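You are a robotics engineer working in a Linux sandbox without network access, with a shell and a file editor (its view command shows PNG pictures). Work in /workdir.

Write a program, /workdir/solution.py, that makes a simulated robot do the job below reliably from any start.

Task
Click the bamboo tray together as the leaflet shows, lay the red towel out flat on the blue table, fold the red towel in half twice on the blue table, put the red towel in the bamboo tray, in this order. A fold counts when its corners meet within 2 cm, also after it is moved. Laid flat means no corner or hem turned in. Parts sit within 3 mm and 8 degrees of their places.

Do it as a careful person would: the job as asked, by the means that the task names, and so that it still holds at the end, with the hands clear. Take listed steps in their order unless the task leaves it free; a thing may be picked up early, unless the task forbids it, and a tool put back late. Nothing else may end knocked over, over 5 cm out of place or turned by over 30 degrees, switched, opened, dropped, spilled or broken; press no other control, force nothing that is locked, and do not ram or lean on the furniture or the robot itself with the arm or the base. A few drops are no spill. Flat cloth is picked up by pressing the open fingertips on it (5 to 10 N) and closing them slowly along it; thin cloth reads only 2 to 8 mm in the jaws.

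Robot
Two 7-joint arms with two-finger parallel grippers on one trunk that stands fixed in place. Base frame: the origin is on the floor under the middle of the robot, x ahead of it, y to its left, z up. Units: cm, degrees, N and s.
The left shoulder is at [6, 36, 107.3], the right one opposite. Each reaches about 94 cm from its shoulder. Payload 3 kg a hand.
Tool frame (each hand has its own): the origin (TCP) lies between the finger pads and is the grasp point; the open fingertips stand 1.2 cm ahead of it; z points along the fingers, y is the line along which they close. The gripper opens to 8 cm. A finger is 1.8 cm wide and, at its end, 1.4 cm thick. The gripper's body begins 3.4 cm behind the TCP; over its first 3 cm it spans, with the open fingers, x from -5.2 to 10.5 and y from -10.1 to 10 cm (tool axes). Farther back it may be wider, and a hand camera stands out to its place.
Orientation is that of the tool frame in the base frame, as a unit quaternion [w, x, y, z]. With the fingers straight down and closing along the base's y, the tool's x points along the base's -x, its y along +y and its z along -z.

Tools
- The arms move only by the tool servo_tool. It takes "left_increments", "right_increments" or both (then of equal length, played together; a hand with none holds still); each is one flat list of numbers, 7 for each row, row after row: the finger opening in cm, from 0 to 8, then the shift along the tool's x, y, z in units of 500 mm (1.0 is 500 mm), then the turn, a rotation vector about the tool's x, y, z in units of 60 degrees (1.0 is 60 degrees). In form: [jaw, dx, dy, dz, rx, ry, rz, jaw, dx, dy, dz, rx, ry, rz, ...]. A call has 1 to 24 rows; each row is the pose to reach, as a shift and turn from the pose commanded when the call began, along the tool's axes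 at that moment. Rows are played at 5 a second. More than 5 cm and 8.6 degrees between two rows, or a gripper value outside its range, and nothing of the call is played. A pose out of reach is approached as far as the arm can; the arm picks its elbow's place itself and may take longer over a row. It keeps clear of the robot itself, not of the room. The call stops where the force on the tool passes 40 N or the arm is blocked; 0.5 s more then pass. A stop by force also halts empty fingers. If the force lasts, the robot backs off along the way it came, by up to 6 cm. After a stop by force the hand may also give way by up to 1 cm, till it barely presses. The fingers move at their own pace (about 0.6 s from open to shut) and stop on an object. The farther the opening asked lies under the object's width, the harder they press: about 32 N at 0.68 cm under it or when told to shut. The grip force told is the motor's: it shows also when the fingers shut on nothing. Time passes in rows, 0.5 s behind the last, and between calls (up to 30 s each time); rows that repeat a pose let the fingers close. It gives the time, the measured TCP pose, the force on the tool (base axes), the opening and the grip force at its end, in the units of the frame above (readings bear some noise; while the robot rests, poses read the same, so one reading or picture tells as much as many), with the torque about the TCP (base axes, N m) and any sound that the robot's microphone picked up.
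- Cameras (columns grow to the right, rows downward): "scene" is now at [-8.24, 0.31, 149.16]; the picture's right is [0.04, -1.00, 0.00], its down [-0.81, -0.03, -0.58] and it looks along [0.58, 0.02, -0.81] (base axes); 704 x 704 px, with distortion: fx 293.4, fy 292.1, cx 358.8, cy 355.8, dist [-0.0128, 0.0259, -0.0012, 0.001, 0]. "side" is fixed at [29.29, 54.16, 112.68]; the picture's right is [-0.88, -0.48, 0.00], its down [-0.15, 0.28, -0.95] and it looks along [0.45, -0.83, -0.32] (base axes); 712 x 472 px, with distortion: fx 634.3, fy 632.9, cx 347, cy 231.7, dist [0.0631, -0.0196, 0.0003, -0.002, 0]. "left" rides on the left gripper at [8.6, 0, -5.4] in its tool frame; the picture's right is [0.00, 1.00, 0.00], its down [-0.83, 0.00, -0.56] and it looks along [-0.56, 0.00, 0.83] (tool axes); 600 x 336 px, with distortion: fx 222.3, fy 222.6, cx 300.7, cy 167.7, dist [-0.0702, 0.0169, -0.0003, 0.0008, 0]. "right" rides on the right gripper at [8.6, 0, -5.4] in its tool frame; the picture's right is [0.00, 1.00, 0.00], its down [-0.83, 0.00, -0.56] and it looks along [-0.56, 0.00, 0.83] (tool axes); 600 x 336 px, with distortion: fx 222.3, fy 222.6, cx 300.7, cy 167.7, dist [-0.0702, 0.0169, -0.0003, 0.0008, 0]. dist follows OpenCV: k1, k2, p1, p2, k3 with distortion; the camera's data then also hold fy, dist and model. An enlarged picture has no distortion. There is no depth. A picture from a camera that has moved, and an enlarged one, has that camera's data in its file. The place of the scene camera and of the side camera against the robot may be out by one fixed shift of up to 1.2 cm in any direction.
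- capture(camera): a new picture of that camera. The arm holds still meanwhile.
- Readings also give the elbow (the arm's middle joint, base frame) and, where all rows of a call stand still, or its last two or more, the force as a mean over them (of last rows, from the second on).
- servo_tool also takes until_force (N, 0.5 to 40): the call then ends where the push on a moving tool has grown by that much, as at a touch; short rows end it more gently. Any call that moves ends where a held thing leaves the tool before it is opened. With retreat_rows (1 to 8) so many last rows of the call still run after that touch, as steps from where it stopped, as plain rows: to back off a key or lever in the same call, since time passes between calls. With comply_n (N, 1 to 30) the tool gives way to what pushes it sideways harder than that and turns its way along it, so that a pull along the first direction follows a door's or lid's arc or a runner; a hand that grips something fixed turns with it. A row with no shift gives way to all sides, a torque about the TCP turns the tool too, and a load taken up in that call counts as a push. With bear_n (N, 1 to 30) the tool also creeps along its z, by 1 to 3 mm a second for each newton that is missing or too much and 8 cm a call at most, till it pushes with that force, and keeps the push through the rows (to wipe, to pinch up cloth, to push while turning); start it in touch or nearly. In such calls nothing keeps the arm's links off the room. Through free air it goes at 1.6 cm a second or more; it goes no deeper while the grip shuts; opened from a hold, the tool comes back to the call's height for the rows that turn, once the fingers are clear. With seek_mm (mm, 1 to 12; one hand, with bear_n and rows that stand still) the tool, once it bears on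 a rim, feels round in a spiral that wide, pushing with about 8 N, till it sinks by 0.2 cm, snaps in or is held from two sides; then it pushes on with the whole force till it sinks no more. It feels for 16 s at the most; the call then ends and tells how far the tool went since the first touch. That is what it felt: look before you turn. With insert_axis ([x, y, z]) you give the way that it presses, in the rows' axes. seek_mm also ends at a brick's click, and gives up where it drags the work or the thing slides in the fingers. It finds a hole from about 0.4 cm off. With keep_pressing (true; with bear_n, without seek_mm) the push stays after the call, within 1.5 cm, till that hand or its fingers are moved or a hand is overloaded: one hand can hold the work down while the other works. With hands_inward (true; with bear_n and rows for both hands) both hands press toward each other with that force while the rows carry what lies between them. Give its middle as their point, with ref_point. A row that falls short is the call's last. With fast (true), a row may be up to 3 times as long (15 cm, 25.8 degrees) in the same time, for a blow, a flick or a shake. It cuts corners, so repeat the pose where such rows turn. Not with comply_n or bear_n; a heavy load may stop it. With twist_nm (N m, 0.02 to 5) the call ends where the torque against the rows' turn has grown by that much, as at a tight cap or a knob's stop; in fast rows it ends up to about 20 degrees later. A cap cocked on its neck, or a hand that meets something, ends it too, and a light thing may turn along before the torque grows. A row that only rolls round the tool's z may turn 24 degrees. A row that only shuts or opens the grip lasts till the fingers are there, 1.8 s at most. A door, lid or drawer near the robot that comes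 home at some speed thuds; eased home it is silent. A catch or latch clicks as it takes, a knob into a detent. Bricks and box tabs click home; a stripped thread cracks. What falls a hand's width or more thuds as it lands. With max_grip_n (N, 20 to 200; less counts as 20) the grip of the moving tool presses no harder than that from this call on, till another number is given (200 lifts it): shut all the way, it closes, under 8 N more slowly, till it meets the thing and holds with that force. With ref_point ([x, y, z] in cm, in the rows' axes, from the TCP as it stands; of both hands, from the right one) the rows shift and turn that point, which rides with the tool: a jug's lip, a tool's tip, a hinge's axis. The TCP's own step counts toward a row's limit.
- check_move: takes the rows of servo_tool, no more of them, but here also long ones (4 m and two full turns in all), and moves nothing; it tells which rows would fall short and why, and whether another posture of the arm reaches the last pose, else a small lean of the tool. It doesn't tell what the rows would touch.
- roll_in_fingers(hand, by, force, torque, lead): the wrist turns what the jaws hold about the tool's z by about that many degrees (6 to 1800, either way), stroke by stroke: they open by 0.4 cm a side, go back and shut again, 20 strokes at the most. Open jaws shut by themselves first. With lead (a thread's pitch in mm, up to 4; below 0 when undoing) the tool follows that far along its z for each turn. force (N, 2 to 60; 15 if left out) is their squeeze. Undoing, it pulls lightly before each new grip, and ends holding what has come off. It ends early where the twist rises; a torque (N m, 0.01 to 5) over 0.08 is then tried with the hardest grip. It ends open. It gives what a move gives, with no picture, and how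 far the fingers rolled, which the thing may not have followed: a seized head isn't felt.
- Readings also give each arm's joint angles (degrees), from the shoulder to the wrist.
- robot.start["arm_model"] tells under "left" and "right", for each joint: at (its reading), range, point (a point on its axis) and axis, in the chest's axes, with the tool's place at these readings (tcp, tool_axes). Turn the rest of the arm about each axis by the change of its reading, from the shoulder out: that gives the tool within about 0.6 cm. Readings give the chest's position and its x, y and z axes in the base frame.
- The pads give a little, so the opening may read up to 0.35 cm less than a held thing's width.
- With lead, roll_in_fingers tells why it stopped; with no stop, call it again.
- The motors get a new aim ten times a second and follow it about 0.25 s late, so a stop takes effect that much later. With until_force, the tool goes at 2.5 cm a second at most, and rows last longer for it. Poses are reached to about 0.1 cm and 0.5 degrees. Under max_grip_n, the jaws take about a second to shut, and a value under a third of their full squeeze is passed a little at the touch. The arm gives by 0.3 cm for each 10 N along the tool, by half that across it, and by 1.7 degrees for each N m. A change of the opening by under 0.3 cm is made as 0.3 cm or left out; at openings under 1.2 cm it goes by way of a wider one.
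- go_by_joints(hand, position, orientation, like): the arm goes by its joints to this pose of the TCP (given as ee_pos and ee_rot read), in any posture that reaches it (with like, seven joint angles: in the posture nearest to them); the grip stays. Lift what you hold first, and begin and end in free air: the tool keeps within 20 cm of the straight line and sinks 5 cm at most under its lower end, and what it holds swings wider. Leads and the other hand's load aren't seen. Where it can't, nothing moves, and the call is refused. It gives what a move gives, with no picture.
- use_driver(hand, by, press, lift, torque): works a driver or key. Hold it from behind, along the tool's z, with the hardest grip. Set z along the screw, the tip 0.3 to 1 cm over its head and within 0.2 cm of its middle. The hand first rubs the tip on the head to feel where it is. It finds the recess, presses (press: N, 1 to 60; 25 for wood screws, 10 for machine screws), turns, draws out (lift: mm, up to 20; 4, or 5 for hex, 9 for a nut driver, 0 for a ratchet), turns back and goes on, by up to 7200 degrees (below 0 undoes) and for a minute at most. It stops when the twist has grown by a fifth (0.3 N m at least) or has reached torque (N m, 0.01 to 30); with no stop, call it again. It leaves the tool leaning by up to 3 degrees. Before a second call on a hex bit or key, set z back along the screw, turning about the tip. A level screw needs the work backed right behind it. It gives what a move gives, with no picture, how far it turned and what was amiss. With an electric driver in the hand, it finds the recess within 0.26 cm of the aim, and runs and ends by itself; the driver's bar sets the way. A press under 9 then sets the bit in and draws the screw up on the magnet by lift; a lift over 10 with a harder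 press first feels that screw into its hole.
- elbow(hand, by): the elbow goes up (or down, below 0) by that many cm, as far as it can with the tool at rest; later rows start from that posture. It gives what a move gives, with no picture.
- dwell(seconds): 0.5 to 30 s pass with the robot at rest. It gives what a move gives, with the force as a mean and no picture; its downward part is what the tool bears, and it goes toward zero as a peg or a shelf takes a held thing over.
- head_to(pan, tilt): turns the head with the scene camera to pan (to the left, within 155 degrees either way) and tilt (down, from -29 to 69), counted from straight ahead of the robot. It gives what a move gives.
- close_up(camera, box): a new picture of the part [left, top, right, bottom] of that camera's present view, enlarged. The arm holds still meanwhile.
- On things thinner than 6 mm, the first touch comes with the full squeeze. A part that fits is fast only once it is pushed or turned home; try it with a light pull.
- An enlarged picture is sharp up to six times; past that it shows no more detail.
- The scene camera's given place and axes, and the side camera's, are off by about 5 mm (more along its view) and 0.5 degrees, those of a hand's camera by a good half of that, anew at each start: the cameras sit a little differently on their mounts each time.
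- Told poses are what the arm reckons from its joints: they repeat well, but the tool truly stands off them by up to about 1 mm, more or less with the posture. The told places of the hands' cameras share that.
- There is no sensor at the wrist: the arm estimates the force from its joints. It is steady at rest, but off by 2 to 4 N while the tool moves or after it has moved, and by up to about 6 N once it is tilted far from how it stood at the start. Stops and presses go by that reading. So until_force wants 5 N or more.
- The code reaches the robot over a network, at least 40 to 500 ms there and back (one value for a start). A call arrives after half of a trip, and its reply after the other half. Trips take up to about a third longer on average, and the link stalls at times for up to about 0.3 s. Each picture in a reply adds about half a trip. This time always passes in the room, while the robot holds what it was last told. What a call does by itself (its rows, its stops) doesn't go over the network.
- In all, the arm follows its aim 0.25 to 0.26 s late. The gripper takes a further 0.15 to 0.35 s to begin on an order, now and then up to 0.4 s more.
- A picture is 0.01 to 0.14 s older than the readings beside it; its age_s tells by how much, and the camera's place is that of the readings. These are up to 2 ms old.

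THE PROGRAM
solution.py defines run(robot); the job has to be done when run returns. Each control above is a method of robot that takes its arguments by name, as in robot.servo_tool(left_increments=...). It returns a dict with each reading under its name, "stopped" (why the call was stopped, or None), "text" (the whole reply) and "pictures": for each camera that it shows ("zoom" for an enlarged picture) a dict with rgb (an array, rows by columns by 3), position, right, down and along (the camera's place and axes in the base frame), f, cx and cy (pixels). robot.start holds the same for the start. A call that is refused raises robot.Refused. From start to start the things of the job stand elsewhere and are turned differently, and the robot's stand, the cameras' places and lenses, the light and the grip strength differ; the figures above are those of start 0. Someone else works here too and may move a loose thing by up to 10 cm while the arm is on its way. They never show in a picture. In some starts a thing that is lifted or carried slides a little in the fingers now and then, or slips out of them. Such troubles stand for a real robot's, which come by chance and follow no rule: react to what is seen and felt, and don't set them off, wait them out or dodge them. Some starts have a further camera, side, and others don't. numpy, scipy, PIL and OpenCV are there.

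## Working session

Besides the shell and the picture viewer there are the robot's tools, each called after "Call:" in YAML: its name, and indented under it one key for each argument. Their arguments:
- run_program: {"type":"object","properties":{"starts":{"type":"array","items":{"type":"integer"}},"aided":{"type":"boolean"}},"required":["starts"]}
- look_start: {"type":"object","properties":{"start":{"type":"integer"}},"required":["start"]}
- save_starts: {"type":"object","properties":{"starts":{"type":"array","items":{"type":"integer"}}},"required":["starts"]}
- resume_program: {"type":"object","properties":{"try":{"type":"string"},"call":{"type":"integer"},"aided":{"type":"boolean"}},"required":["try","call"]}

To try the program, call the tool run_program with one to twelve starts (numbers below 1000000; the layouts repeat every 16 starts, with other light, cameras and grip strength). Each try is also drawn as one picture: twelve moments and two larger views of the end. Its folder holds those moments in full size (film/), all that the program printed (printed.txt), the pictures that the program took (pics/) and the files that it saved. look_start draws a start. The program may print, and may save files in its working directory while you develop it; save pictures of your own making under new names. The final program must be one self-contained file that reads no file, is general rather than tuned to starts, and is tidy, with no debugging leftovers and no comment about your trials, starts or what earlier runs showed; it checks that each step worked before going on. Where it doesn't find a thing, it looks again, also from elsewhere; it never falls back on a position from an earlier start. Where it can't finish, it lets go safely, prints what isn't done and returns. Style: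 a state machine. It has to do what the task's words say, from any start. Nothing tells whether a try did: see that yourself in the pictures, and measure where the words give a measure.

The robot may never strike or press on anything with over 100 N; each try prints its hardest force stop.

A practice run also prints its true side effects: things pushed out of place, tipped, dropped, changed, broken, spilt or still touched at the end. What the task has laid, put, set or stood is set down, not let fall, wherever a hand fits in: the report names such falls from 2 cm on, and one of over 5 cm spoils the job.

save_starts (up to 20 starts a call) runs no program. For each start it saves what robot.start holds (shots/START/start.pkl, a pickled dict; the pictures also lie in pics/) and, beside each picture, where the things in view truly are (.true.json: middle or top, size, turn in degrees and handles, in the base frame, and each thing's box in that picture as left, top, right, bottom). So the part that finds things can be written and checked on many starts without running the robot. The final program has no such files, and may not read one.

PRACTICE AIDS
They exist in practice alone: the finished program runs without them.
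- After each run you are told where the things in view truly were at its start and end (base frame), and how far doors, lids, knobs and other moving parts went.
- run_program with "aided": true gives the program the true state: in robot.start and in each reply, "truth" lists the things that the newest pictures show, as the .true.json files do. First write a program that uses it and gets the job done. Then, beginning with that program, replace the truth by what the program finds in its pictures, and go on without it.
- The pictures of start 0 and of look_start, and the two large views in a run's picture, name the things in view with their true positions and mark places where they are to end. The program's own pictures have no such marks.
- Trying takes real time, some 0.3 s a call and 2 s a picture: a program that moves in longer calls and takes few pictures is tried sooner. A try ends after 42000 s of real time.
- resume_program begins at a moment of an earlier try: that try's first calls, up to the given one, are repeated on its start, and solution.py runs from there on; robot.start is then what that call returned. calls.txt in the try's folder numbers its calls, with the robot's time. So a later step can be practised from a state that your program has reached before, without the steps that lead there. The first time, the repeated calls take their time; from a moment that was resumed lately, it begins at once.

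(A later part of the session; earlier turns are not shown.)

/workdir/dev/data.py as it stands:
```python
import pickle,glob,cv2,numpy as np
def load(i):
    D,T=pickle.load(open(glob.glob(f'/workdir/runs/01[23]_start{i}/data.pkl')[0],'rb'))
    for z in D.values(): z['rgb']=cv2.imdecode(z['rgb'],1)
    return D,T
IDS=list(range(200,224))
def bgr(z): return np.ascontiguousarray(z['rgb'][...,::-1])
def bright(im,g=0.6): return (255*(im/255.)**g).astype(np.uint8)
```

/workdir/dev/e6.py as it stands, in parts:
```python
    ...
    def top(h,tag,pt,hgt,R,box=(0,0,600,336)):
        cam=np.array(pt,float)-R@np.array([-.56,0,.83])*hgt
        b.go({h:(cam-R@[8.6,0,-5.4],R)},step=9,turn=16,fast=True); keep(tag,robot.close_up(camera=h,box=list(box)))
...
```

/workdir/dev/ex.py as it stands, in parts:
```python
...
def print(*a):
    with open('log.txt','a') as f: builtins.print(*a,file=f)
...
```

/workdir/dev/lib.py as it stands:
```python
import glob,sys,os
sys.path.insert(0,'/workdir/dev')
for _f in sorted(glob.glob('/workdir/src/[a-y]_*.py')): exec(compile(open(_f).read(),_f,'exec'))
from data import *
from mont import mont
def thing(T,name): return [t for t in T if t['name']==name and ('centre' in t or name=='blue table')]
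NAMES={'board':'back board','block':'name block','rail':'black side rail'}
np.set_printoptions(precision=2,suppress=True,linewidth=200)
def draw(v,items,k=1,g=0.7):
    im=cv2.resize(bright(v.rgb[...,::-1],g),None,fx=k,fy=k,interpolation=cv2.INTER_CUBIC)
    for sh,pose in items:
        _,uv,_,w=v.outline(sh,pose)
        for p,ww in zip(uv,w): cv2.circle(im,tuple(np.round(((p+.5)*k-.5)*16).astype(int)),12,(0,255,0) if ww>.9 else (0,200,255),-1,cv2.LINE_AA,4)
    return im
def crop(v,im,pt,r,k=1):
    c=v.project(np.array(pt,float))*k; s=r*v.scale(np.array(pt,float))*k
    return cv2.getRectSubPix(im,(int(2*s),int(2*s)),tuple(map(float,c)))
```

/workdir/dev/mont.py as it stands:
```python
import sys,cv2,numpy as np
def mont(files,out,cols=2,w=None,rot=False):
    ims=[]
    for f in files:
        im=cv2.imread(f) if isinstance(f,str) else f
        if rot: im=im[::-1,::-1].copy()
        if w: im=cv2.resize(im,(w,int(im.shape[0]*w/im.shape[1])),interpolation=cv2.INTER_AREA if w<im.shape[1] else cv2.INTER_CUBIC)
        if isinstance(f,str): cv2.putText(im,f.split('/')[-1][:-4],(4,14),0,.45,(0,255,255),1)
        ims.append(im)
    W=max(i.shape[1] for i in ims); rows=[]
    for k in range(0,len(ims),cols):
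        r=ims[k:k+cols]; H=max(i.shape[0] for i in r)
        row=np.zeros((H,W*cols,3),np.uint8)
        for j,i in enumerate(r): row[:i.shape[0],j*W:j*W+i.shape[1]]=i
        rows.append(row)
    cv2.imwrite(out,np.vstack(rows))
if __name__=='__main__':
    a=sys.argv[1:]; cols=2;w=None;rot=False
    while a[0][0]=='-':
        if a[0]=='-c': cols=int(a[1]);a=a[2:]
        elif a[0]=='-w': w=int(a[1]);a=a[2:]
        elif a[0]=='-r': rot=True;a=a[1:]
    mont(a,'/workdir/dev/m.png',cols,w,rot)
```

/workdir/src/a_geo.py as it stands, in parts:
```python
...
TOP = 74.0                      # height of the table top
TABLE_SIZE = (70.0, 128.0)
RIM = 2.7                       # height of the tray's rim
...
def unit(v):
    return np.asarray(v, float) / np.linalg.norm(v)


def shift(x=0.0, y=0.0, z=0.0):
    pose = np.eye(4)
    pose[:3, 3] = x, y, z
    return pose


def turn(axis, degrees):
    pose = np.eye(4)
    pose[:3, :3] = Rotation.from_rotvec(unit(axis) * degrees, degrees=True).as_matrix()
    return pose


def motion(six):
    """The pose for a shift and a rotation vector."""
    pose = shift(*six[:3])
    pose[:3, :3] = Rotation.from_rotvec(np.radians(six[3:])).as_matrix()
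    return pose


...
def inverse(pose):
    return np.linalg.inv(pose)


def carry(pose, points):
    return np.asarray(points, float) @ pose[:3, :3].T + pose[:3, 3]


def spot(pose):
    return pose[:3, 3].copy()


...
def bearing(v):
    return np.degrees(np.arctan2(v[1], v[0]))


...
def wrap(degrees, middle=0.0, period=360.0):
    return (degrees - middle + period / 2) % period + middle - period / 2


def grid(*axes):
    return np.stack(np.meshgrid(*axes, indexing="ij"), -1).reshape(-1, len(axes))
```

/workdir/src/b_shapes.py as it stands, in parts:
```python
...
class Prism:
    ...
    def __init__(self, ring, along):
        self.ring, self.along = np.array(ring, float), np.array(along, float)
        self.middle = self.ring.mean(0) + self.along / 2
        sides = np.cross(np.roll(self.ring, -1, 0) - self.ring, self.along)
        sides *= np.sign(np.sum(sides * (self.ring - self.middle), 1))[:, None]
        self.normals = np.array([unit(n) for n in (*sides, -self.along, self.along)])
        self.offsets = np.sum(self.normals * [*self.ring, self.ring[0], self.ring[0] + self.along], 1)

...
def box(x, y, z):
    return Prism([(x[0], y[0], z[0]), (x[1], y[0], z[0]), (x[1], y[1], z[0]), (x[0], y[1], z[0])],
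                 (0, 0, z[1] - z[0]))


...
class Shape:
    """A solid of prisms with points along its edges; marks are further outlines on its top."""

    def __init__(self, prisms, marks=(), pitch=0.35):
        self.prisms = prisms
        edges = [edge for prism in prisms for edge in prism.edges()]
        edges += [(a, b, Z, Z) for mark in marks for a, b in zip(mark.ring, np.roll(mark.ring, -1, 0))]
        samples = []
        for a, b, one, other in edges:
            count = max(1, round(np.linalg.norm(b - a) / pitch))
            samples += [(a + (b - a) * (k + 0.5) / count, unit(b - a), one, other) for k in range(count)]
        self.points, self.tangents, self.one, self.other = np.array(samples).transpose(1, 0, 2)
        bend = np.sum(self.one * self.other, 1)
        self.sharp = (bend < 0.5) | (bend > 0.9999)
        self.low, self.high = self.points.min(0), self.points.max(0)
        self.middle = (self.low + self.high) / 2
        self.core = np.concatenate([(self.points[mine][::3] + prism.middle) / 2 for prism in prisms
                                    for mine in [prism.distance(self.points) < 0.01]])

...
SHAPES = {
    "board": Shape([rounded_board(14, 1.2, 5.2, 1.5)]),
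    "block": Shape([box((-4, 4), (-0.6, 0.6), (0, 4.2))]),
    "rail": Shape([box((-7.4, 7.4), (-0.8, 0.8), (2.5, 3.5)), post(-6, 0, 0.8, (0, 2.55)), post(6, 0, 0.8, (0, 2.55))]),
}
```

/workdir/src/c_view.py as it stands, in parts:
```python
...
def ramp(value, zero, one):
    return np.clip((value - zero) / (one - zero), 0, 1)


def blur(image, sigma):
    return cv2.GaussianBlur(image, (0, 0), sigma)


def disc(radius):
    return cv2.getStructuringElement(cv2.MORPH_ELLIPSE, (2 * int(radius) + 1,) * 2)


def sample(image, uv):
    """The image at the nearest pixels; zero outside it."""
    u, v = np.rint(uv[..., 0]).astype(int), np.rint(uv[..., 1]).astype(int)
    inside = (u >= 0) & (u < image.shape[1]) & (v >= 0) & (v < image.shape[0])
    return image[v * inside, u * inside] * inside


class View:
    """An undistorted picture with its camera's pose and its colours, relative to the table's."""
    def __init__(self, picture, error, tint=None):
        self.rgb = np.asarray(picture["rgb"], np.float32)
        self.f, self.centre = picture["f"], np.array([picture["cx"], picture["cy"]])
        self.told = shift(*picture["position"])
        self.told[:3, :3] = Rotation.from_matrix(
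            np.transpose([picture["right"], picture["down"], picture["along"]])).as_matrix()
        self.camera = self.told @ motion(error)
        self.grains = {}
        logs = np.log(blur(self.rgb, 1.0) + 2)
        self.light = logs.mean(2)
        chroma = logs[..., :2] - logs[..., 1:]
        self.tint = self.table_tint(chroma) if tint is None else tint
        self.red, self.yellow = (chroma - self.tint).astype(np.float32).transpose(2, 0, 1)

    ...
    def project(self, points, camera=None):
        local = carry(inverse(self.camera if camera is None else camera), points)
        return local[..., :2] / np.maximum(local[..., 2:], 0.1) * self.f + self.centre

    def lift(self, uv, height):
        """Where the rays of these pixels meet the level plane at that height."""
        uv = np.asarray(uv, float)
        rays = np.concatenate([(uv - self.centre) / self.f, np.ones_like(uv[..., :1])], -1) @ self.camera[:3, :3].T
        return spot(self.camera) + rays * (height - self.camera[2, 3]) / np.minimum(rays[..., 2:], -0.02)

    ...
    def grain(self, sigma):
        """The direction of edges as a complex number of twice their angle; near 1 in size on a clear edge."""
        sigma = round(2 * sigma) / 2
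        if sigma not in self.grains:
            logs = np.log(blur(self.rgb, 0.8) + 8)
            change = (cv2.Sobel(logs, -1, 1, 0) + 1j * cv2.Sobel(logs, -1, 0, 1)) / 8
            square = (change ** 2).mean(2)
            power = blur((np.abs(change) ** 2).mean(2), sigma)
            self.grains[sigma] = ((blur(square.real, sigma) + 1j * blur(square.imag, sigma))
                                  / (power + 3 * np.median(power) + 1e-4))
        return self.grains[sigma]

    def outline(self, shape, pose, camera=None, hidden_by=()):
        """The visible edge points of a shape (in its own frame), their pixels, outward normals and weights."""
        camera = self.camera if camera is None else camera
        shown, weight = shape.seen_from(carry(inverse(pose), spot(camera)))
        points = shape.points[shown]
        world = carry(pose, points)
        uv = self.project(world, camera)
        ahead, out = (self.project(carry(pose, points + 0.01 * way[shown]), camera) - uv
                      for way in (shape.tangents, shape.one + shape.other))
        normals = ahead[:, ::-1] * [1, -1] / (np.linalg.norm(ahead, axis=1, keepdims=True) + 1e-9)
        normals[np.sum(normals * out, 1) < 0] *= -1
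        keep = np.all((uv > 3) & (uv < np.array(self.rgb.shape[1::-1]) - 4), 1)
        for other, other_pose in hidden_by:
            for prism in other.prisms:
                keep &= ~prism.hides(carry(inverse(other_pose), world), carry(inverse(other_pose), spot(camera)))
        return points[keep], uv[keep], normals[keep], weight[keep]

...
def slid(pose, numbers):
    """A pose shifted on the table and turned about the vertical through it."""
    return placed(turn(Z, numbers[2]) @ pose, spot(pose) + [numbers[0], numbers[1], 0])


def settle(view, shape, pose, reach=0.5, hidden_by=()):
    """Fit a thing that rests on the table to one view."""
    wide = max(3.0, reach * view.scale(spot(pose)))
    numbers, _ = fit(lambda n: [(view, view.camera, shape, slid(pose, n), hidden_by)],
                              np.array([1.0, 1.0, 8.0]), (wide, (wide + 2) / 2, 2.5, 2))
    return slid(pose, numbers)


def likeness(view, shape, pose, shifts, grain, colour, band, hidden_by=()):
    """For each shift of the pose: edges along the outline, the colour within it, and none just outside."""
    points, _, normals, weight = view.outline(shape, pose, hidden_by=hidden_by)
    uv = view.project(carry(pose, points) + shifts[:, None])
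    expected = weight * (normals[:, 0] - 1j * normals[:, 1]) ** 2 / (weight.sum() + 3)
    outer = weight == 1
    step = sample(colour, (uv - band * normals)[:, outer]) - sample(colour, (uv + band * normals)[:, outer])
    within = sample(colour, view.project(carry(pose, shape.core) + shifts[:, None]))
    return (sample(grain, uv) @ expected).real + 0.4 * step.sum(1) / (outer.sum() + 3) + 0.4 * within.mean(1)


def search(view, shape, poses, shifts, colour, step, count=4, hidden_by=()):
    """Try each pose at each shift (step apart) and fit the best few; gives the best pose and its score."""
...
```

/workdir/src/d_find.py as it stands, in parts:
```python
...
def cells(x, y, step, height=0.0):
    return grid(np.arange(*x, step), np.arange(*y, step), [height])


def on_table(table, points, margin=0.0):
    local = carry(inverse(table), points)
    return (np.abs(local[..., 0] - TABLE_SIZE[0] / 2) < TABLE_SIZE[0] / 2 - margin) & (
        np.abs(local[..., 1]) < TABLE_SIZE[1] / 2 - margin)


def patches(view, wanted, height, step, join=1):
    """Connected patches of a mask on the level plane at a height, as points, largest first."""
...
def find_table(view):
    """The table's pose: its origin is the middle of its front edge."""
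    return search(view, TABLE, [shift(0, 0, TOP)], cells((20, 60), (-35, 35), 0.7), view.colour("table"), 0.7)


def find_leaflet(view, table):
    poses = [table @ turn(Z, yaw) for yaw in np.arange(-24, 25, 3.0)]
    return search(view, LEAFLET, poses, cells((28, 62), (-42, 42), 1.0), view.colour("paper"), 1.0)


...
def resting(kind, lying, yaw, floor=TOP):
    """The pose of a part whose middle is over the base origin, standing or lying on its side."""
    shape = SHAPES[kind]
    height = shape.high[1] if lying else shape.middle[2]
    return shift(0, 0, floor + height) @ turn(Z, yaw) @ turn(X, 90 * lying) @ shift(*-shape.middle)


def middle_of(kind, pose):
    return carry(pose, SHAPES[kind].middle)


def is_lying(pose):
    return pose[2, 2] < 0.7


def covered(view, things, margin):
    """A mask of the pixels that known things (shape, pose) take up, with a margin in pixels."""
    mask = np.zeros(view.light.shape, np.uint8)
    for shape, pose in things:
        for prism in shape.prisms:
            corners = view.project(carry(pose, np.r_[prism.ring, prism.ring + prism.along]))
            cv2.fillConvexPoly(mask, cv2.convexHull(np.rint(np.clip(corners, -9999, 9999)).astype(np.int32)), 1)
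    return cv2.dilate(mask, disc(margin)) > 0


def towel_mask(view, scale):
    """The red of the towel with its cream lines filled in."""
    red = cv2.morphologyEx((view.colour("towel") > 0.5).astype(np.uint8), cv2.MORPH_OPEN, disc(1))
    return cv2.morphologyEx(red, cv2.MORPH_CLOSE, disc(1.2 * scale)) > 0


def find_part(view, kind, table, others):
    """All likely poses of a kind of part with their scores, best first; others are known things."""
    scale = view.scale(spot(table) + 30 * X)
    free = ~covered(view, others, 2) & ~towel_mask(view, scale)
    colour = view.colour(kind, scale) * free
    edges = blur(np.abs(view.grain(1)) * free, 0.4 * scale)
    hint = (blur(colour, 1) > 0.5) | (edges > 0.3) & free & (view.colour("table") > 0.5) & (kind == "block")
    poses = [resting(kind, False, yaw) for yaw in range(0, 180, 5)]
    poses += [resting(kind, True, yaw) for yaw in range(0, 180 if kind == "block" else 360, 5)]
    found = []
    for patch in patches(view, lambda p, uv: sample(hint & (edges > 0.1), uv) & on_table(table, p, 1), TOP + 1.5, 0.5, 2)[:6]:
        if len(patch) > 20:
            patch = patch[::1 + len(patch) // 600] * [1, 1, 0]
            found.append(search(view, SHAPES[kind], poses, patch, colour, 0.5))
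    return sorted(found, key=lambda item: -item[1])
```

```bash
cd /workdir/src; sed -i 's/^TABLE_SIZE = (70.0, 128.0)/TABLE_SIZE = (72.4, 130.4)       # its blue face/' a_geo.py; cd ../dev; cat > t10.py <<'E'
from lib import *
import time,pickle
cal=pickle.load(open('cal.pkl','rb')); ims=[]; S={}
def err(kind,P,T):
    c=middle_of(kind,P); t=min(thing(T,NAMES[kind]),key=lambda t:np.linalg.norm(t['centre']-c))
    return np.r_[np.linalg.norm((c-t['centre'])[:2]),wrap(bearing(P[:,0])-t['yaw']-90*(kind=='rail'),0,180)],is_lying(P)==(t['tilt']>45)
for i in (list(map(int,sys.argv[1:])) or IDS):
    D,T=load(i); t0=time.time(); v=View(D['wide'],np.zeros(6)); e,tr,tint=cal[i]
    tb,s=find_table(v)
    n,q=fit(lambda n:[(v,v.told@motion(n[:6]),TRAY,tr,()),(v,v.told@motion(n[:6]),TABLE,slid(tb,n[6:]),())],np.array([.9,.9,.9,.5,.5,.5,2,2,.2]),(8,5,3,2,1.5))
    tb=slid(tb,n[6:]); v=View(D['wide'],n[:6]); lf,s=find_leaflet(v,tb); tt=np.array(thing(T,'blue table')[0]['top'])-[36.2,0,0]
    S[i]=(n[:6],tb,lf,v.tint)
    out=[i,spot(tb)[:2]-tt[:2]]
    v=View(D['parts'],n[:6],v.tint); known=[(TRAY,tr),(LEAFLET,lf)]; items=[]
    for kind in('board','rail','block'):
        f=find_part(v,kind,tb,known+items); out.append('|'+kind)
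        for k,(P,s) in enumerate(f[:3 if kind=='rail' else 2]):
            d,ok=err(kind,P,T); out.append('%.2f(%s)'%(s,'%.1f,%.0f'%tuple(d) if ok and d[0]<2 else 'X'))
            if k<(2 if kind=='rail' else 1) and s>.9: items.append((SHAPES[kind],P))
    print(*out,'%.0fs'%(time.time()-t0)); ims.append(draw(v,items)[100:520,100:600])
mont(ims,'m.png',4,400); pickle.dump(S,open('cal2.pkl','wb'))
E
python3 t10.py
```

```text
200 [ 0.19 -0.06] |board 1.55(0.2,0) 0.82(X) |rail 1.32(0.0,-0) 0.84(0.3,4) 0.67(X) |block 1.16(0.2,-1) 0.94(X) 8s
201 [0.17 0.02] |board 1.44(0.1,0) 0.98(X) |rail 1.55(0.1,0) 0.96(X) 0.83(X) |block 0.94(X) 0.43(X) 6s
202 [ 0.34 -0.02] |board 1.53(0.3,0) 0.88(X) |rail 1.01(X) 0.80(0.6,-5) 0.41(X) |block 0.81(0.3,-1) 0.76(X) 8s
203 [ 0.3  -0.11] |board 1.70(0.3,-0) 0.88(X) |rail 1.37(0.2,-0) 1.00(0.6,4) 0.66(X) |block 1.12(0.4,0) 0.95(X) 8s
204 [0.36 0.08] |board 1.59(0.3,-0) 0.93(X) |rail 1.07(X) 0.53(X) 0.41(X) |block 1.19(0.3,0) 0.89(X) 6s
205 [ 0.17 -0.03] |board 1.01(X) 0.95(X) |rail 0.99(X) 0.94(X) 0.58(X) |block 1.30(X) 0.85(X) 6s
206 [ 0.07 -0.14] |board 1.46(0.1,-0) 0.85(X) |rail 1.31(0.0,-0) 0.51(X) 0.49(X) |block 1.29(0.1,-1) 0.85(X) 6s
207 [ 0.13 -0.24] |board 1.68(0.2,0) 1.05(X) |rail 1.48(0.1,0) 1.32(0.2,-0) 0.56(X) |block 1.36(0.2,0) 0.97(X) 7s
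208 [ 0.35 -0.16] |board 1.69(0.3,-0) 1.26(X) |rail 1.12(0.4,-6) 0.95(X) 0.53(X) |block 1.39(0.3,1) 0.71(X) 6s
209 [ 0.02 -0.18] |board 1.59(0.1,-1) 0.83(X) |rail 1.55(0.1,0) 1.40(0.0,0) 0.46(X) |block 1.33(0.0,0) 0.86(X) 6s
210 [ 0.25 -0.18] |board 1.52(0.3,0) 0.95(X) |rail 1.26(0.1,0) 1.22(0.4,-0) 0.43(X) |block 1.02(X) 1.02(1.0,10) 5s
211 [ 0.34 -0.19] |board 1.56(0.3,1) 0.86(X) |rail 1.02(X) 0.69(X) 0.55(X) |block 0.99(0.3,-1) 0.73(X) 5s
212 [ 0.19 -0.03] |board 1.54(0.2,-0) 0.87(X) |rail 1.08(X) 0.55(X) |block 1.00(0.1,-0) 0.80(X) 5s
213 [ 0.26 -0.06] |board 1.52(0.2,-1) 0.77(X) |rail 0.85(0.6,6) 0.52(X) 0.47(X) |block 1.02(0.3,1) 0.92(X) 5s
214 [ 0.   -0.07] |board 1.70(0.2,1) 0.93(X) |rail 1.37(0.0,0) 1.06(X) 0.53(X) |block 1.19(0.1,-1) 0.88(X) 6s
215 [ 0.05 -0.09] |board 1.29(0.1,-0) 0.53(X) |rail 1.28(0.1,-1) 1.18(0.1,0) 0.50(X) |block 0.93(X) 0.69(X) 6s
216 [ 0.18 -0.19] |board 1.52(0.2,0) 0.98(X) |rail 1.18(0.2,-2) 0.62(1.0,12) 0.47(X) |block 1.07(0.3,-2) 0.85(X) 6s
217 [ 0.02 -0.15] |board 1.40(0.1,1) 0.98(X) |rail 1.55(0.1,1) 1.13(X) 0.76(X) |block 1.06(X) 0.33(X) 5s
218 [ 0.28 -0.07] |board 1.56(0.2,0) 0.94(X) |rail 1.10(X) 0.80(0.8,8) 0.44(X) |block 0.89(0.2,-1) 0.82(X) 5s
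219 [ 0.2  -0.14] |board 1.66(0.2,-0) 0.98(X) |rail 1.35(0.1,-0) 1.00(X) 0.59(X) |block 0.86(0.3,0) 0.55(X) 5s
220 [ 0.05 -0.14] |board 1.61(0.1,0) 0.85(X) |rail 0.97(X) 0.56(X) 0.45(X) |block 1.00(0.1,1) 0.93(X) 5s
221 [-0.03 -0.16] |board 0.95(X) 0.85(X) |rail 1.39(0.1,-0) 1.04(X) 0.89(X) |block 1.23(0.0,-0) 0.34(X) 5s
222 [0.28 0.03] |board 1.57(0.2,-0) 1.20(X) |rail 1.00(X) 0.94(X) 0.52(X) |block 1.42(0.1,-0) 0.77(X) 6s
223 [ 0.28 -0.03] |board 1.58(0.3,-0) 0.78(X) |rail 0.97(0.6,-6) 0.88(0.4,-3) 0.55(X) |block 1.24(0.2,-0) 0.88(X) 6s
```

```bash
cd /workdir/src; python3 - <<'E'
s=open('b_shapes.py').read()
s=s.replace('''        self.middle = (self.low + self.high) / 2
''','''        self.middle = (prisms[0].points_low + prisms[0].points_high) / 2
''')
s=s.replace('''        self.middle = (prisms[0].points_low + prisms[0].points_high) / 2
''','''        self.middle = (prisms[0].corners.min(0) + prisms[0].corners.max(0)) / 2
''')
s=s.replace('''        self.middle = self.ring.mean(0) + self.along / 2
''','''        self.corners = np.r_[self.ring, self.ring + self.along]
        self.middle = self.corners.mean(0)
''')
open('b_shapes.py','w').write(s)
s=open('d_find.py').read()
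s=s.replace("np.r_[prism.ring, prism.ring + prism.along]","prism.corners")
i=s.index("def find_part(")
s=s[:i]+'''def find_part(view, kind, table, others):
    """The likeliest pose of a kind of part and its score; others are the known things (shape, pose)."""
    scale = view.scale(spot(table) + 30 * X)
    free = ~covered(view, others, 2) & ~towel_mask(view, scale)
    colour = view.colour(kind, scale) * free
    edges = blur(np.abs(view.grain(1)) * free, 0.6 * scale)
    hint = (blur(colour, 1) > 0.5) & (edges > 0.06)
    if kind == "block":
        hint |= (edges > 0.2) & free & (view.colour("table") > 0.5)
    found = [(None, 0.0)]
    for lying in (False, True):
        poses = [resting(kind, lying, yaw) for yaw in range(0, 360 if lying and kind != "block" else 180, 5)]
        height = middle_of(kind, poses[0])[2]
        for patch in patches(view, lambda p, uv: sample(hint, uv) & on_table(table, p, 0.5), height, 0.45, 3)[:5]:
            if len(patch) > 15:
                found.append(search(view, SHAPES[kind], poses, patch * [1, 1, 0], colour, 0.45, 3))
    return max(found, key=lambda item: item[1])
'''
open('d_find.py','w').write(s)
E
cd ../dev; python3 - <<'E'
s=open('t10.py').read()
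i=s.index("    for kind in('board'"); j=s.index("    print(*out")
s=s[:i]+'''    for kind in('board','rail','rail','block'):
        P,s=find_part(v,kind,tb,known+items); out.append('|'+kind)
        if P is None: continue
        d,ok=err(kind,P,T); out.append('%.2f(%s)'%(s,'%.1f,%.0f'%tuple(d) if ok and d[0]<2 else 'X'))
        if s>.9: items.append((SHAPES[kind],P))
        if i%8==0 or 1: out.append('[%.2f]'%find_part(v,kind,tb,known+items)[1]) if kind=='block' and s>.9 else 0
'''+s[j:]
s=s.replace("c=middle_of(kind,P);","c=carry(P,(SHAPES[kind].low+SHAPES[kind].high)/2);").replace("out=[i,spot(tb)[:2]-tt[:2]]","out=[i]")
open('t10.py','w').write(s)
E
python3 t10.py
```

```text
200 |board 1.55(0.2,0) |rail 1.32(0.0,0) |rail 0.87(0.2,-0) |block 1.16(0.2,-1) [0.96] 13s
201 |board 1.44(0.1,0) |rail 1.55(0.1,0) |rail 1.37(0.2,-1) |block 1.02(X) [0.97] 13s
202 |board 1.53(0.3,0) |rail 1.35(0.3,-1) |rail 1.31(0.3,0) |block 0.72(X) 11s
203 |board 1.70(0.3,-1) |rail 1.37(0.2,-0) |rail 1.33(0.3,-0) |block 1.13(X) [1.11] 16s
204 |board 1.59(0.3,-0) |rail 1.28(0.3,-0) |rail 0.53(X) |block 1.19(0.3,0) [1.06] 13s
205 |board 0.96(X) |rail 1.45(0.2,-0) |rail 1.41(0.1,0) |block 1.30(X) [1.11] 13s
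206 |board 1.46(0.1,-0) |rail 1.31(0.0,-0) |rail 0.62(0.4,-8) |block 1.29(0.1,-1) [0.79] 12s
207 |board 1.68(0.2,0) |rail 1.48(0.1,0) |rail 1.32(0.2,-0) |block 1.36(0.2,0) [0.97] 17s
208 |board 1.69(0.3,-0) |rail 1.52(0.3,-0) |rail 0.95(X) |block 1.39(0.3,1) [0.79] 12s
209 |board 1.59(0.1,-1) |rail 1.54(0.1,0) |rail 1.40(0.0,0) |block 1.33(0.0,0) [0.85] 11s
210 |board 1.53(0.3,0) |rail 1.30(0.2,-0) |rail 1.28(0.2,0) |block 1.04(0.2,-1) [1.02] 11s
211 |board 1.56(0.3,1) |rail 1.40(0.3,-1) |rail 0.69(X) |block 0.95(X) [0.90] 10s
212 |board 1.54(0.2,-0) |rail 1.46(0.1,-0) |rail 1.34(0.3,0) |block 1.00(0.1,-0) [0.99] 11s
213 |board 1.52(0.2,-1) |rail 1.32(0.2,-0) |rail 0.65(1.2,-6) |block 1.02(0.3,1) [0.90] 11s
214 |board 1.70(0.2,1) |rail 1.37(0.0,0) |rail 1.34(0.2,0) |block 1.19(0.1,-1) [0.94] 15s
215 |board 1.29(0.1,-0) |rail 1.28(0.1,-1) |rail 1.18(0.1,0) |block 0.93(X) [0.69] 14s
216 |board 1.51(0.2,0) |rail 1.33(0.2,-0) |rail 0.82(0.1,0) |block 1.07(0.3,-2) [0.86] 12s
217 |board 1.40(0.1,1) |rail 1.55(0.1,1) |rail 1.38(0.0,-0) |block 1.13(X) [1.06] 13s
218 |board 1.56(0.2,0) |rail 1.36(0.3,-1) |rail 1.29(0.3,1) |block 0.90(0.2,-1) 9s
219 |board 1.66(0.2,-0) |rail 1.43(0.2,-0) |rail 1.35(0.1,-0) |block 0.86(0.3,0) 10s
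220 |board 1.61(0.1,0) |rail 1.32(0.1,0) |rail 0.54(X) |block 1.02(X) [1.00] 12s
221 |board 0.97(X) |rail 1.39(0.1,-0) |rail 1.38(0.1,0) |block 1.23(0.0,-0) [0.98] 14s
222 |board 1.57(0.2,-1) |rail 1.32(0.2,-0) |rail 0.94(X) |block 1.42(0.1,-0) [0.95] 12s
223 |board 1.58(0.3,-0) |rail 1.43(0.2,-0) |rail 1.36(0.2,-0) |block 1.24(0.2,-0) [0.91] 12s
```

```bash
cd /workdir/dev; sed -i 's/mont(ims,.m.png.,4,400)/mont(ims,"m.png",3,500)/; s/; pickle.dump(S,open(.cal2.pkl.,.wb.))//' t10.py; sed -i 's/ims.append(draw(v,items)\[100:520,100:600\])/ims.append(draw(v,items)[100:500,100:600])/' t10.py; python3 t10.py 201 202 203 205 211 215 217 220 218
```

```text
201 |board 1.44(0.1,0) |rail 1.55(0.1,0) |rail 1.37(0.2,-1) |block 1.02(X) [0.97] 12s
202 |board 1.53(0.3,0) |rail 1.35(0.3,-1) |rail 1.31(0.3,0) |block 0.72(X) 9s
203 |board 1.70(0.3,-1) |rail 1.37(0.2,-0) |rail 1.33(0.3,-0) |block 1.13(X) [1.11] 15s
205 |board 0.96(X) |rail 1.45(0.2,-0) |rail 1.41(0.1,0) |block 1.30(X) [1.11] 13s
211 |board 1.56(0.3,1) |rail 1.40(0.3,-1) |rail 0.69(X) |block 0.95(X) [0.90] 10s
215 |board 1.29(0.1,-0) |rail 1.28(0.1,-1) |rail 1.18(0.1,0) |block 0.93(X) [0.69] 14s
217 |board 1.40(0.1,1) |rail 1.55(0.1,1) |rail 1.38(0.0,-0) |block 1.13(X) [1.06] 13s
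220 |board 1.61(0.1,0) |rail 1.32(0.1,0) |rail 0.54(X) |block 1.02(X) [1.00] 12s
218 |board 1.56(0.2,0) |rail 1.36(0.3,-1) |rail 1.29(0.3,1) |block 0.90(0.2,-1) 10s
```

View /workdir/dev/m.png

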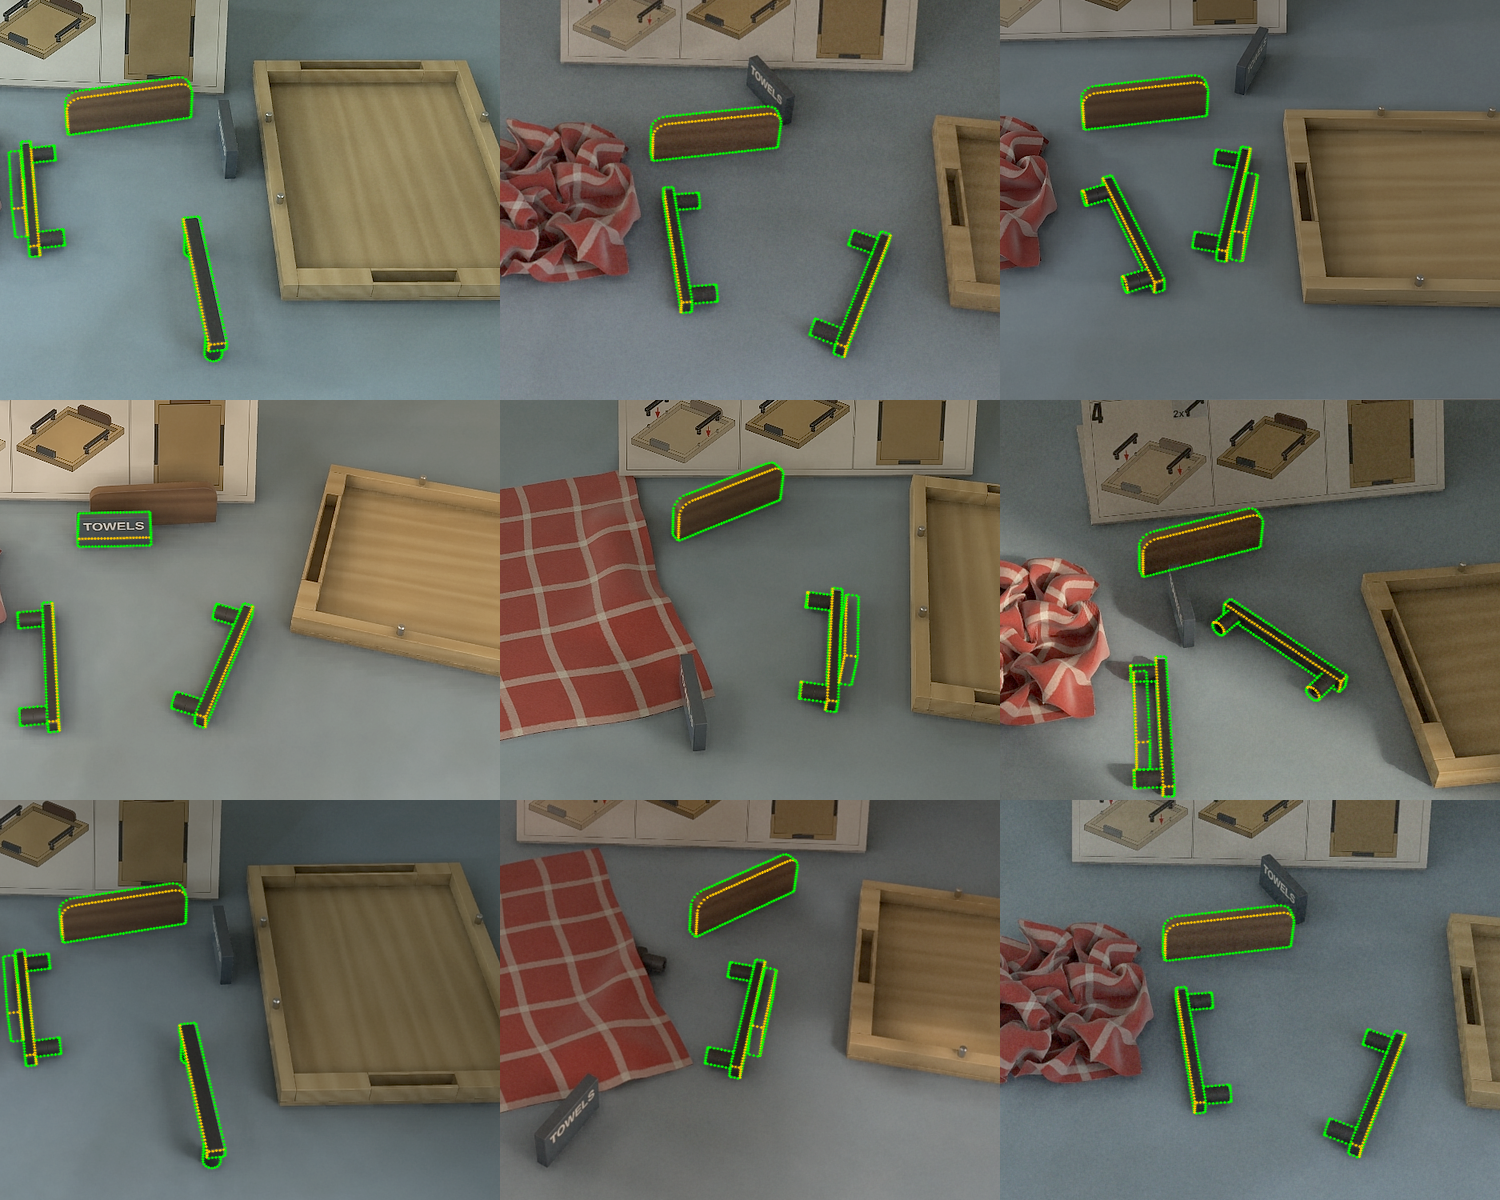

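```bash
cd /workdir/dev; cat > t11.py <<'E'
from lib import *
import pickle
cal=pickle.load(open('cal.pkl','rb')); ims=[]
def face(u,P,side,L,H,k=50):
    xs=np.arange(-L/2-.5,L/2+.5,1/k); zs=np.arange(H+.5,-.5,-1/k); g=grid(zs,xs); pts=np.c_[g[:,1]*-side,np.full(len(g),side*.6),g[:,0]]
    im=cv2.remap(bright(u.rgb[...,::-1]),u.project(carry(P,pts)).reshape(len(zs),len(xs),2).astype(np.float32),None,cv2.INTER_CUBIC)
    for z in range(int(H)+1): cv2.line(im,(0,int((H+.5-z)*k)),(20,int((H+.5-z)*k)),(0,255,0))
    for x in range(int(L)+1): cv2.line(im,(int((.5+x)*k),0),(int((.5+x)*k),20),(0,255,0))
    return im
for i,key,kind,L,H in((209,'hover0','block',8,4.2),(214,'hover2','block',8,4.2),(214,'hover3','board',14,5.2),(214,'hover2','board',14,5.2),(207,'zone','board',14,5.2)):
    D,T=load(i); e,tr,tint=cal[i]; u=View(D[key],e,tint); t=thing(T,NAMES[kind])[0]
    P=settle(u,SHAPES[kind],shift(*t['centre'][:2],TOP)@turn(Z,t['yaw']),.4); side=np.sign(carry(inverse(P),spot(u.camera))[1])
    if key!='hover2' or kind=='block': ims.append(face(u,P,side,L,H,50 if kind=='block' else 30))
i=214; D,T=load(i); e,tr,tint=cal[i]
for key in('hover1','hover2'):
    u=View(D[key],e,tint); c=u.lift([300,170],74.8)
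    P,s=search(u,SHAPES['rail'],[resting('rail',True,y) for y in range(0,360,4)],c*[1,1,0]+cells((-5,5),(-5,5),.3),u.colour('rail',15),.3)
    ims.append(draw(u,[(SHAPES['rail'],P)],3)[150:850,650:1150][...,:].transpose(1,0,2).copy()); print(s)
mont(ims,'m.png',2,600)
E
python3 t11.py
```

```text
1.2816401163744877
1.3758103198700262
```

View /workdir/dev/m.png

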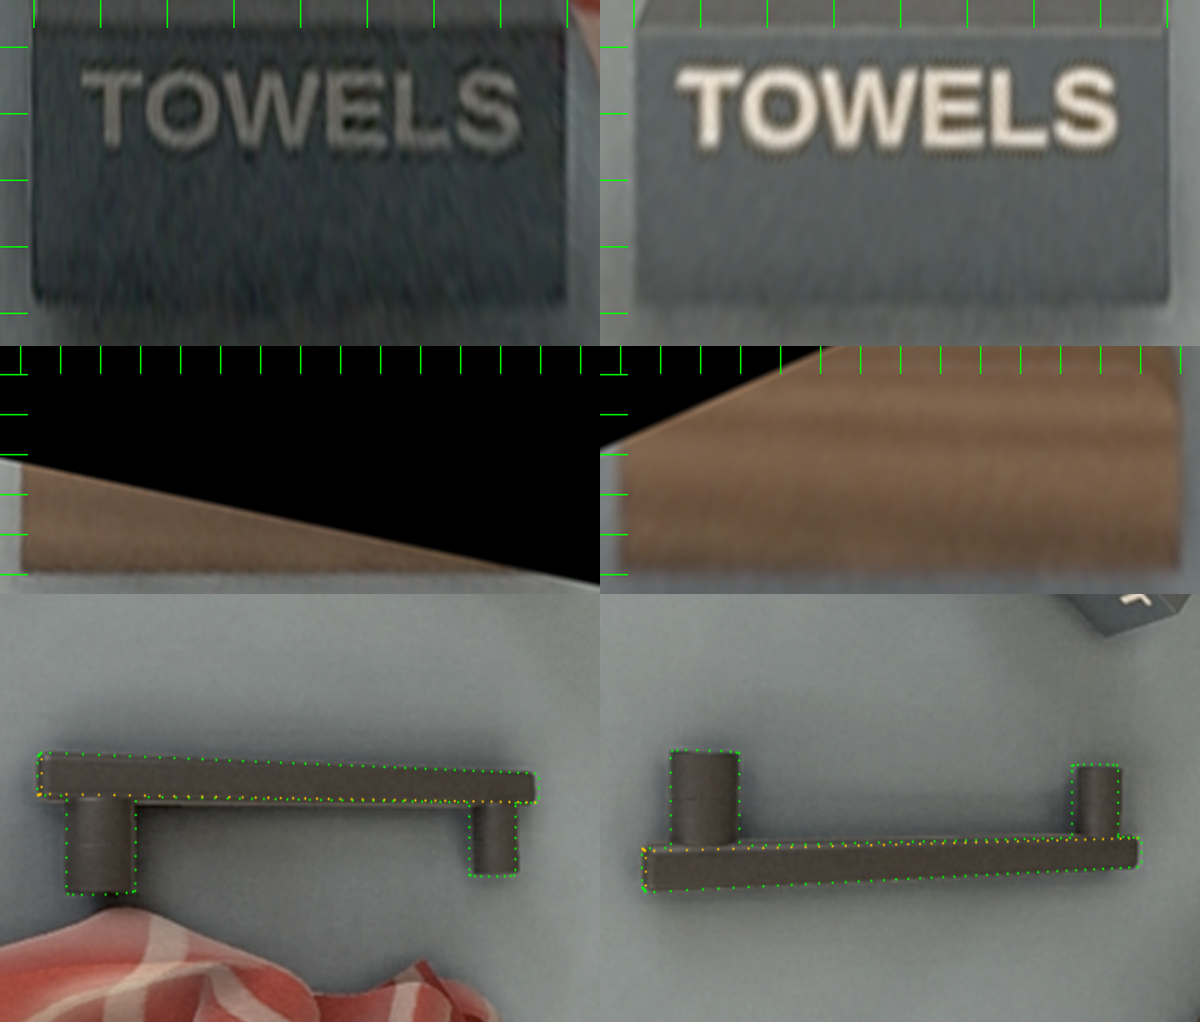

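```bash
cd /workdir/src; python3 - <<'E'
s=open('c_view.py').read()
i=s.index("        sigma = round(2 * sigma) / 2"); j=s.index("    def outline(")
s=s[:i]+'''        if not self.grains:
            logs = np.log(self.rgb + 8)
            logs += 1.5 * (logs - logs.mean(2, keepdims=True))
            fine, soft = ((cv2.Sobel(image, -1, 1, 0) + 1j * cv2.Sobel(image, -1, 0, 1)) / 8
                          for image in (blur(logs, 1.0), blur(logs, 3.0)))
            size = np.sqrt((np.abs(fine) ** 2).mean(2))
            sharp = ramp(size - np.sqrt((np.abs(soft) ** 2).mean(2)) - np.median(size), 0, 0.015 + np.median(size))
            self.grains[0] = sharp * (fine ** 2).mean(2) / (size ** 2 + 1e-9)
        sigma = round(2 * sigma) / 2
        if sigma not in self.grains:
            field = self.grains[0]
            self.grains[sigma] = (blur(field.real, sigma) + 1j * blur(field.imag, sigma)) * np.hypot(1, sigma / 2)
        return self.grains[sigma]

    def lettering(self):
        """Thin strokes that are much lighter than their surroundings and not red."""
        if self.strokes is None:
            lighter = cv2.morphologyEx(self.light, cv2.MORPH_TOPHAT, disc(4))
            thin = ramp(lighter, 0.15, 0.35) * ramp(blur(self.red + self.yellow, 3), 0.45, 0.3)
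            self.strokes = ramp(blur(thin, 2), 0.05, 0.35)
        return self.strokes

'''+s[j:]
s=s.replace("        self.grains = {}\n","        self.grains, self.strokes = {}, None\n")
s=s.replace('"""The direction of edges as a complex number of twice their angle; near 1 in size on a clear edge."""','"""Sharp edges (not soft shadows) as complex numbers of twice their angle, about 1 in size."""')
s=s.replace('''    return (sample(grain, uv) @ expected).real + 0.4 * step.sum(1) / (outer.sum() + 3) + 0.4 * within.mean(1)
''','''    score = (sample(grain, uv) @ expected).real + 0.4 * step.sum(1) / (outer.sum() + 3) + 0.4 * within.mean(1)
    if shape.letters is not None:
        eye = unit(carry(inverse(pose), spot(view.camera)))
        text, blank = (sample(view.lettering(), view.project(carry(pose, band * [1, np.sign(eye[1]), 1])
                                                             + shifts[:, None])).mean(1) for band in shape.letters)
        score += 0.6 * ramp(abs(eye[1]), 0.1, 0.35) * (text - blank - 0.4)
    return score
''').replace("band * [1, np.sign(eye[1]), 1])","strip * [1, np.sign(eye[1]), 1])").replace("for band in shape.letters","for strip in shape.letters")
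open('c_view.py','w').write(s)
s=open('b_shapes.py').read()
s=s.replace('''    """A solid of prisms with points along its edges; marks are further outlines on its top."""

    def __init__(self, prisms, marks=(), pitch=0.35):
        self.prisms = prisms
''','''    """A solid of prisms with points along its edges.

    marks are further outlines on its top; letters are points on its print and on the blank face below it.
    """

    def __init__(self, prisms, marks=(), letters=None, pitch=0.35):
        self.prisms, self.letters = prisms, letters
''')
s=s.replace('''    "block": Shape([box((-4, 4), (-0.6, 0.6), (0, 4.2))]),''','''    "block": Shape([box((-4, 4), (-0.6, 0.6), (0, 4.2))],
                   letters=[grid(np.linspace(-3, 3, 13), [0.6], z) for z in ((2.75, 3.35), (0.8, 1.6))]),''')
open('b_shapes.py','w').write(s)
s=open('d_find.py').read()
s=s.replace("turn(X, 90 * lying)","turn(X, (94 if kind == \"rail\" else 90) * lying)")
i=s.index("def find_part(")
s=s[:i]+'''def find_part(view, kind, table, leaflet, others):
    """The likeliest pose of a kind of part and its score; others are the known things (shape, pose)."""
    scale = view.scale(spot(table) + 30 * X)
    free = ~covered(view, others, 2) & ~towel_mask(view, scale)
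    colour = view.colour(kind, scale) * free
    edges = blur(np.abs(view.grain(1)) * free, 0.6 * scale)
    hint = (blur(colour, 1) > 0.5) & (edges > 0.06)
    if kind == "block":
        hint |= (edges > 0.15) & free & (view.colour("table") > 0.5)

    def likely(points, uv):
        local = carry(inverse(leaflet), points)
        return sample(hint, uv) & on_table(table, points, 0.5) & ((local[..., 0] < -1) | (np.abs(local[..., 1]) > 25))

    found = [(None, 0.0)]
    for lying in (False, True):
        poses = [resting(kind, lying, yaw) for yaw in range(0, 360 if lying else 180, 5)]
        for patch in patches(view, likely, middle_of(kind, poses[0])[2], 0.45, 3)[:5]:
            if len(patch) > 15:
                found.append(search(view, SHAPES[kind], poses, patch * [1, 1, 0], colour, 0.45, 3))
    return max(found, key=lambda item: item[1])
'''
open('d_find.py','w').write(s)
E
cd ../dev; sed -i 's/find_part(v,kind,tb,known+items)/find_part(v,kind,tb,lf,known+items)/g; s/known=\[(TRAY,tr),(LEAFLET,lf)\]/known=[(TRAY,tr)]/; s/s>\.9/s>.75/g' t10.py; (python3 t10.py 200 201 202 203 204 205 206 207 208 209 210 211 > o1 &  python3 t10.py 212 213 214 215 216 217 218 219 220 221 222 223 > o2; wait); cat o1 o2
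```

```text
200 |board 1.58(0.2,0) |rail 1.22(0.1,0) |rail 0.76(0.1,-0) |block 1.52(0.2,-1) [0.64] 23s
201 |board 1.57(0.1,0) |rail 1.29(0.1,-1) |rail 1.25(0.1,0) |block 0.93(X) [0.87] 25s
202 |board 1.55(0.3,0) |rail 1.20(0.3,0) |rail 1.18(0.1,-1) |block 1.07(0.3,-1) [0.62] 27s
203 |board 1.67(0.3,-0) |rail 1.29(0.1,-0) |rail 1.24(0.2,-0) |block 1.16(0.4,0) [0.79] 29s
204 |board 1.59(0.3,-0) |rail 1.14(0.2,-0) |rail 0.50(X) |block 1.43(0.3,0) [0.52] 21s
205 |board 1.17(0.1,1) |rail 1.35(0.1,0) |rail 1.31(0.1,-0) |block 1.32(0.1,-1) [0.86] 19s
206 |board 1.48(0.1,-0) |rail 1.17(0.1,-0) |rail 0.63(0.2,-2) |block 1.47(0.1,-1) [0.51] 20s
207 |board 1.66(0.2,0) |rail 1.36(0.2,-0) |rail 1.25(0.3,-0) |block 1.63(0.2,0) [0.68] 25s
208 |board 1.66(0.3,-0) |rail 1.39(0.3,-0) |rail 0.94(X) |block 1.67(0.3,1) [0.39] 25s
209 |board 1.58(0.1,-1) |rail 1.19(0.1,0) |rail 1.15(0.0,-0) |block 1.50(0.0,0) [0.66] 21s
210 |board 1.56(0.3,0) |rail 1.25(0.1,0) |rail 1.18(0.1,-0) |block 1.28(0.2,-1) [0.65] 18s
211 |board 1.62(0.3,1) |rail 1.27(0.2,-0) |rail 0.71(X) |block 0.89(0.3,-2) [0.64] 20s
212 |board 1.54(0.2,-0) |rail 1.27(0.1,-0) |rail 1.27(0.3,0) |block 1.26(0.1,-0) [0.71] 22s
213 |board 1.48(0.2,-1) |rail 1.20(0.2,-1) |rail 0.52(X) |block 1.26(0.3,1) [0.43] 22s
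214 |board 1.69(0.2,1) |rail 1.27(0.3,0) |rail 1.25(0.1,0) |block 1.37(0.1,-1) [0.62] 28s
215 |board 1.30(0.1,-0) |rail 1.14(0.2,-0) |rail 1.09(0.2,0) |block 0.75(X) [0.67] 27s
216 |board 1.54(0.2,0) |rail 1.26(0.1,-0) |rail 0.72(0.2,-0) |block 1.39(0.3,-2) [0.45] 24s
217 |board 1.52(0.1,0) |rail 1.32(0.1,-0) |rail 1.25(0.1,1) |block 0.98(X) [0.83] 23s
218 |board 1.58(0.2,0) |rail 1.22(0.1,-0) |rail 1.19(0.2,0) |block 1.21(0.2,-1) [0.68] 23s
219 |board 1.64(0.2,-0) |rail 1.36(0.1,-0) |rail 1.25(0.0,-0) |block 0.85(0.3,0) [0.68] 19s
220 |board 1.59(0.1,0) |rail 1.20(0.0,0) |rail 0.49(X) |block 1.18(0.1,1) [0.58] 22s
221 |board 1.14(0.1,1) |rail 1.29(0.2,0) |rail 1.28(0.1,-0) |block 1.31(0.0,-0) [0.79] 22s
222 |board 1.57(0.2,-0) |rail 1.12(0.1,-0) |rail 0.79(X) |block 1.67(0.1,-0) [0.44] 23s
223 |board 1.58(0.3,-0) |rail 1.26(0.1,-1) |rail 1.25(0.1,-0) |block 1.49(0.2,-0) [0.58] 19s
```

```bash
cd /workdir/dev; cat > t12.py <<'E'
from lib import *
import pickle
cal=pickle.load(open('cal.pkl','rb')); S=pickle.load(open('cal2.pkl','rb')); ims=[]
for i in (201,217,215,211,219):
    D,T=load(i); e,tb,lf,tint=S[i]; v=View(D['parts'],e,tint); t=thing(T,'name block')[0]; items=[]
    for kind in('board','rail','rail'):
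        P,s=find_part(v,kind,tb,lf,[(TRAY,cal[i][1])]+items); items+=[(SHAPES[kind],P)]*(s>.9)
    P,s=find_part(v,'block',tb,lf,[(TRAY,cal[i][1])]+items)
    Q=settle(v,SHAPES['block'],shift(*t['centre'][:2],TOP)@turn(Z,t['yaw']))
    print(i,s,spot(P),t['centre'],likeness(v,SHAPES['block'],Q,np.zeros((1,3)),v.grain(1),v.colour('block',9),3))
    ims+=[crop(v,draw(v,[(SHAPES['block'],P)],2),spot(P),8,2),crop(v,draw(v,[],2),t['centre'],8,2),crop(v,cv2.cvtColor((np.abs(v.grain(1))*230).astype(np.uint8),8),t['centre'],8),crop(v,np.dstack([v.colour('block',9),v.lettering(),v.colour('rail',9)]).__mul__(255).astype(np.uint8),t['centre'],8)]
mont(ims,'m.png',8,170)
E
python3 t12.py
```

```text
Traceback (most recent call last):
  File "/workdir/dev/t12.py", line 7, in <module>
    P,s=find_part(v,kind,tb,lf,[(TRAY,cal[i][1])]+items); items+=[(SHAPES[kind],P)]*(s>.9)
                                                                 ~~~~~~~~~~~~~~~~~~^^~~~~~
TypeError: can't multiply sequence by non-int of type 'numpy.bool'
```

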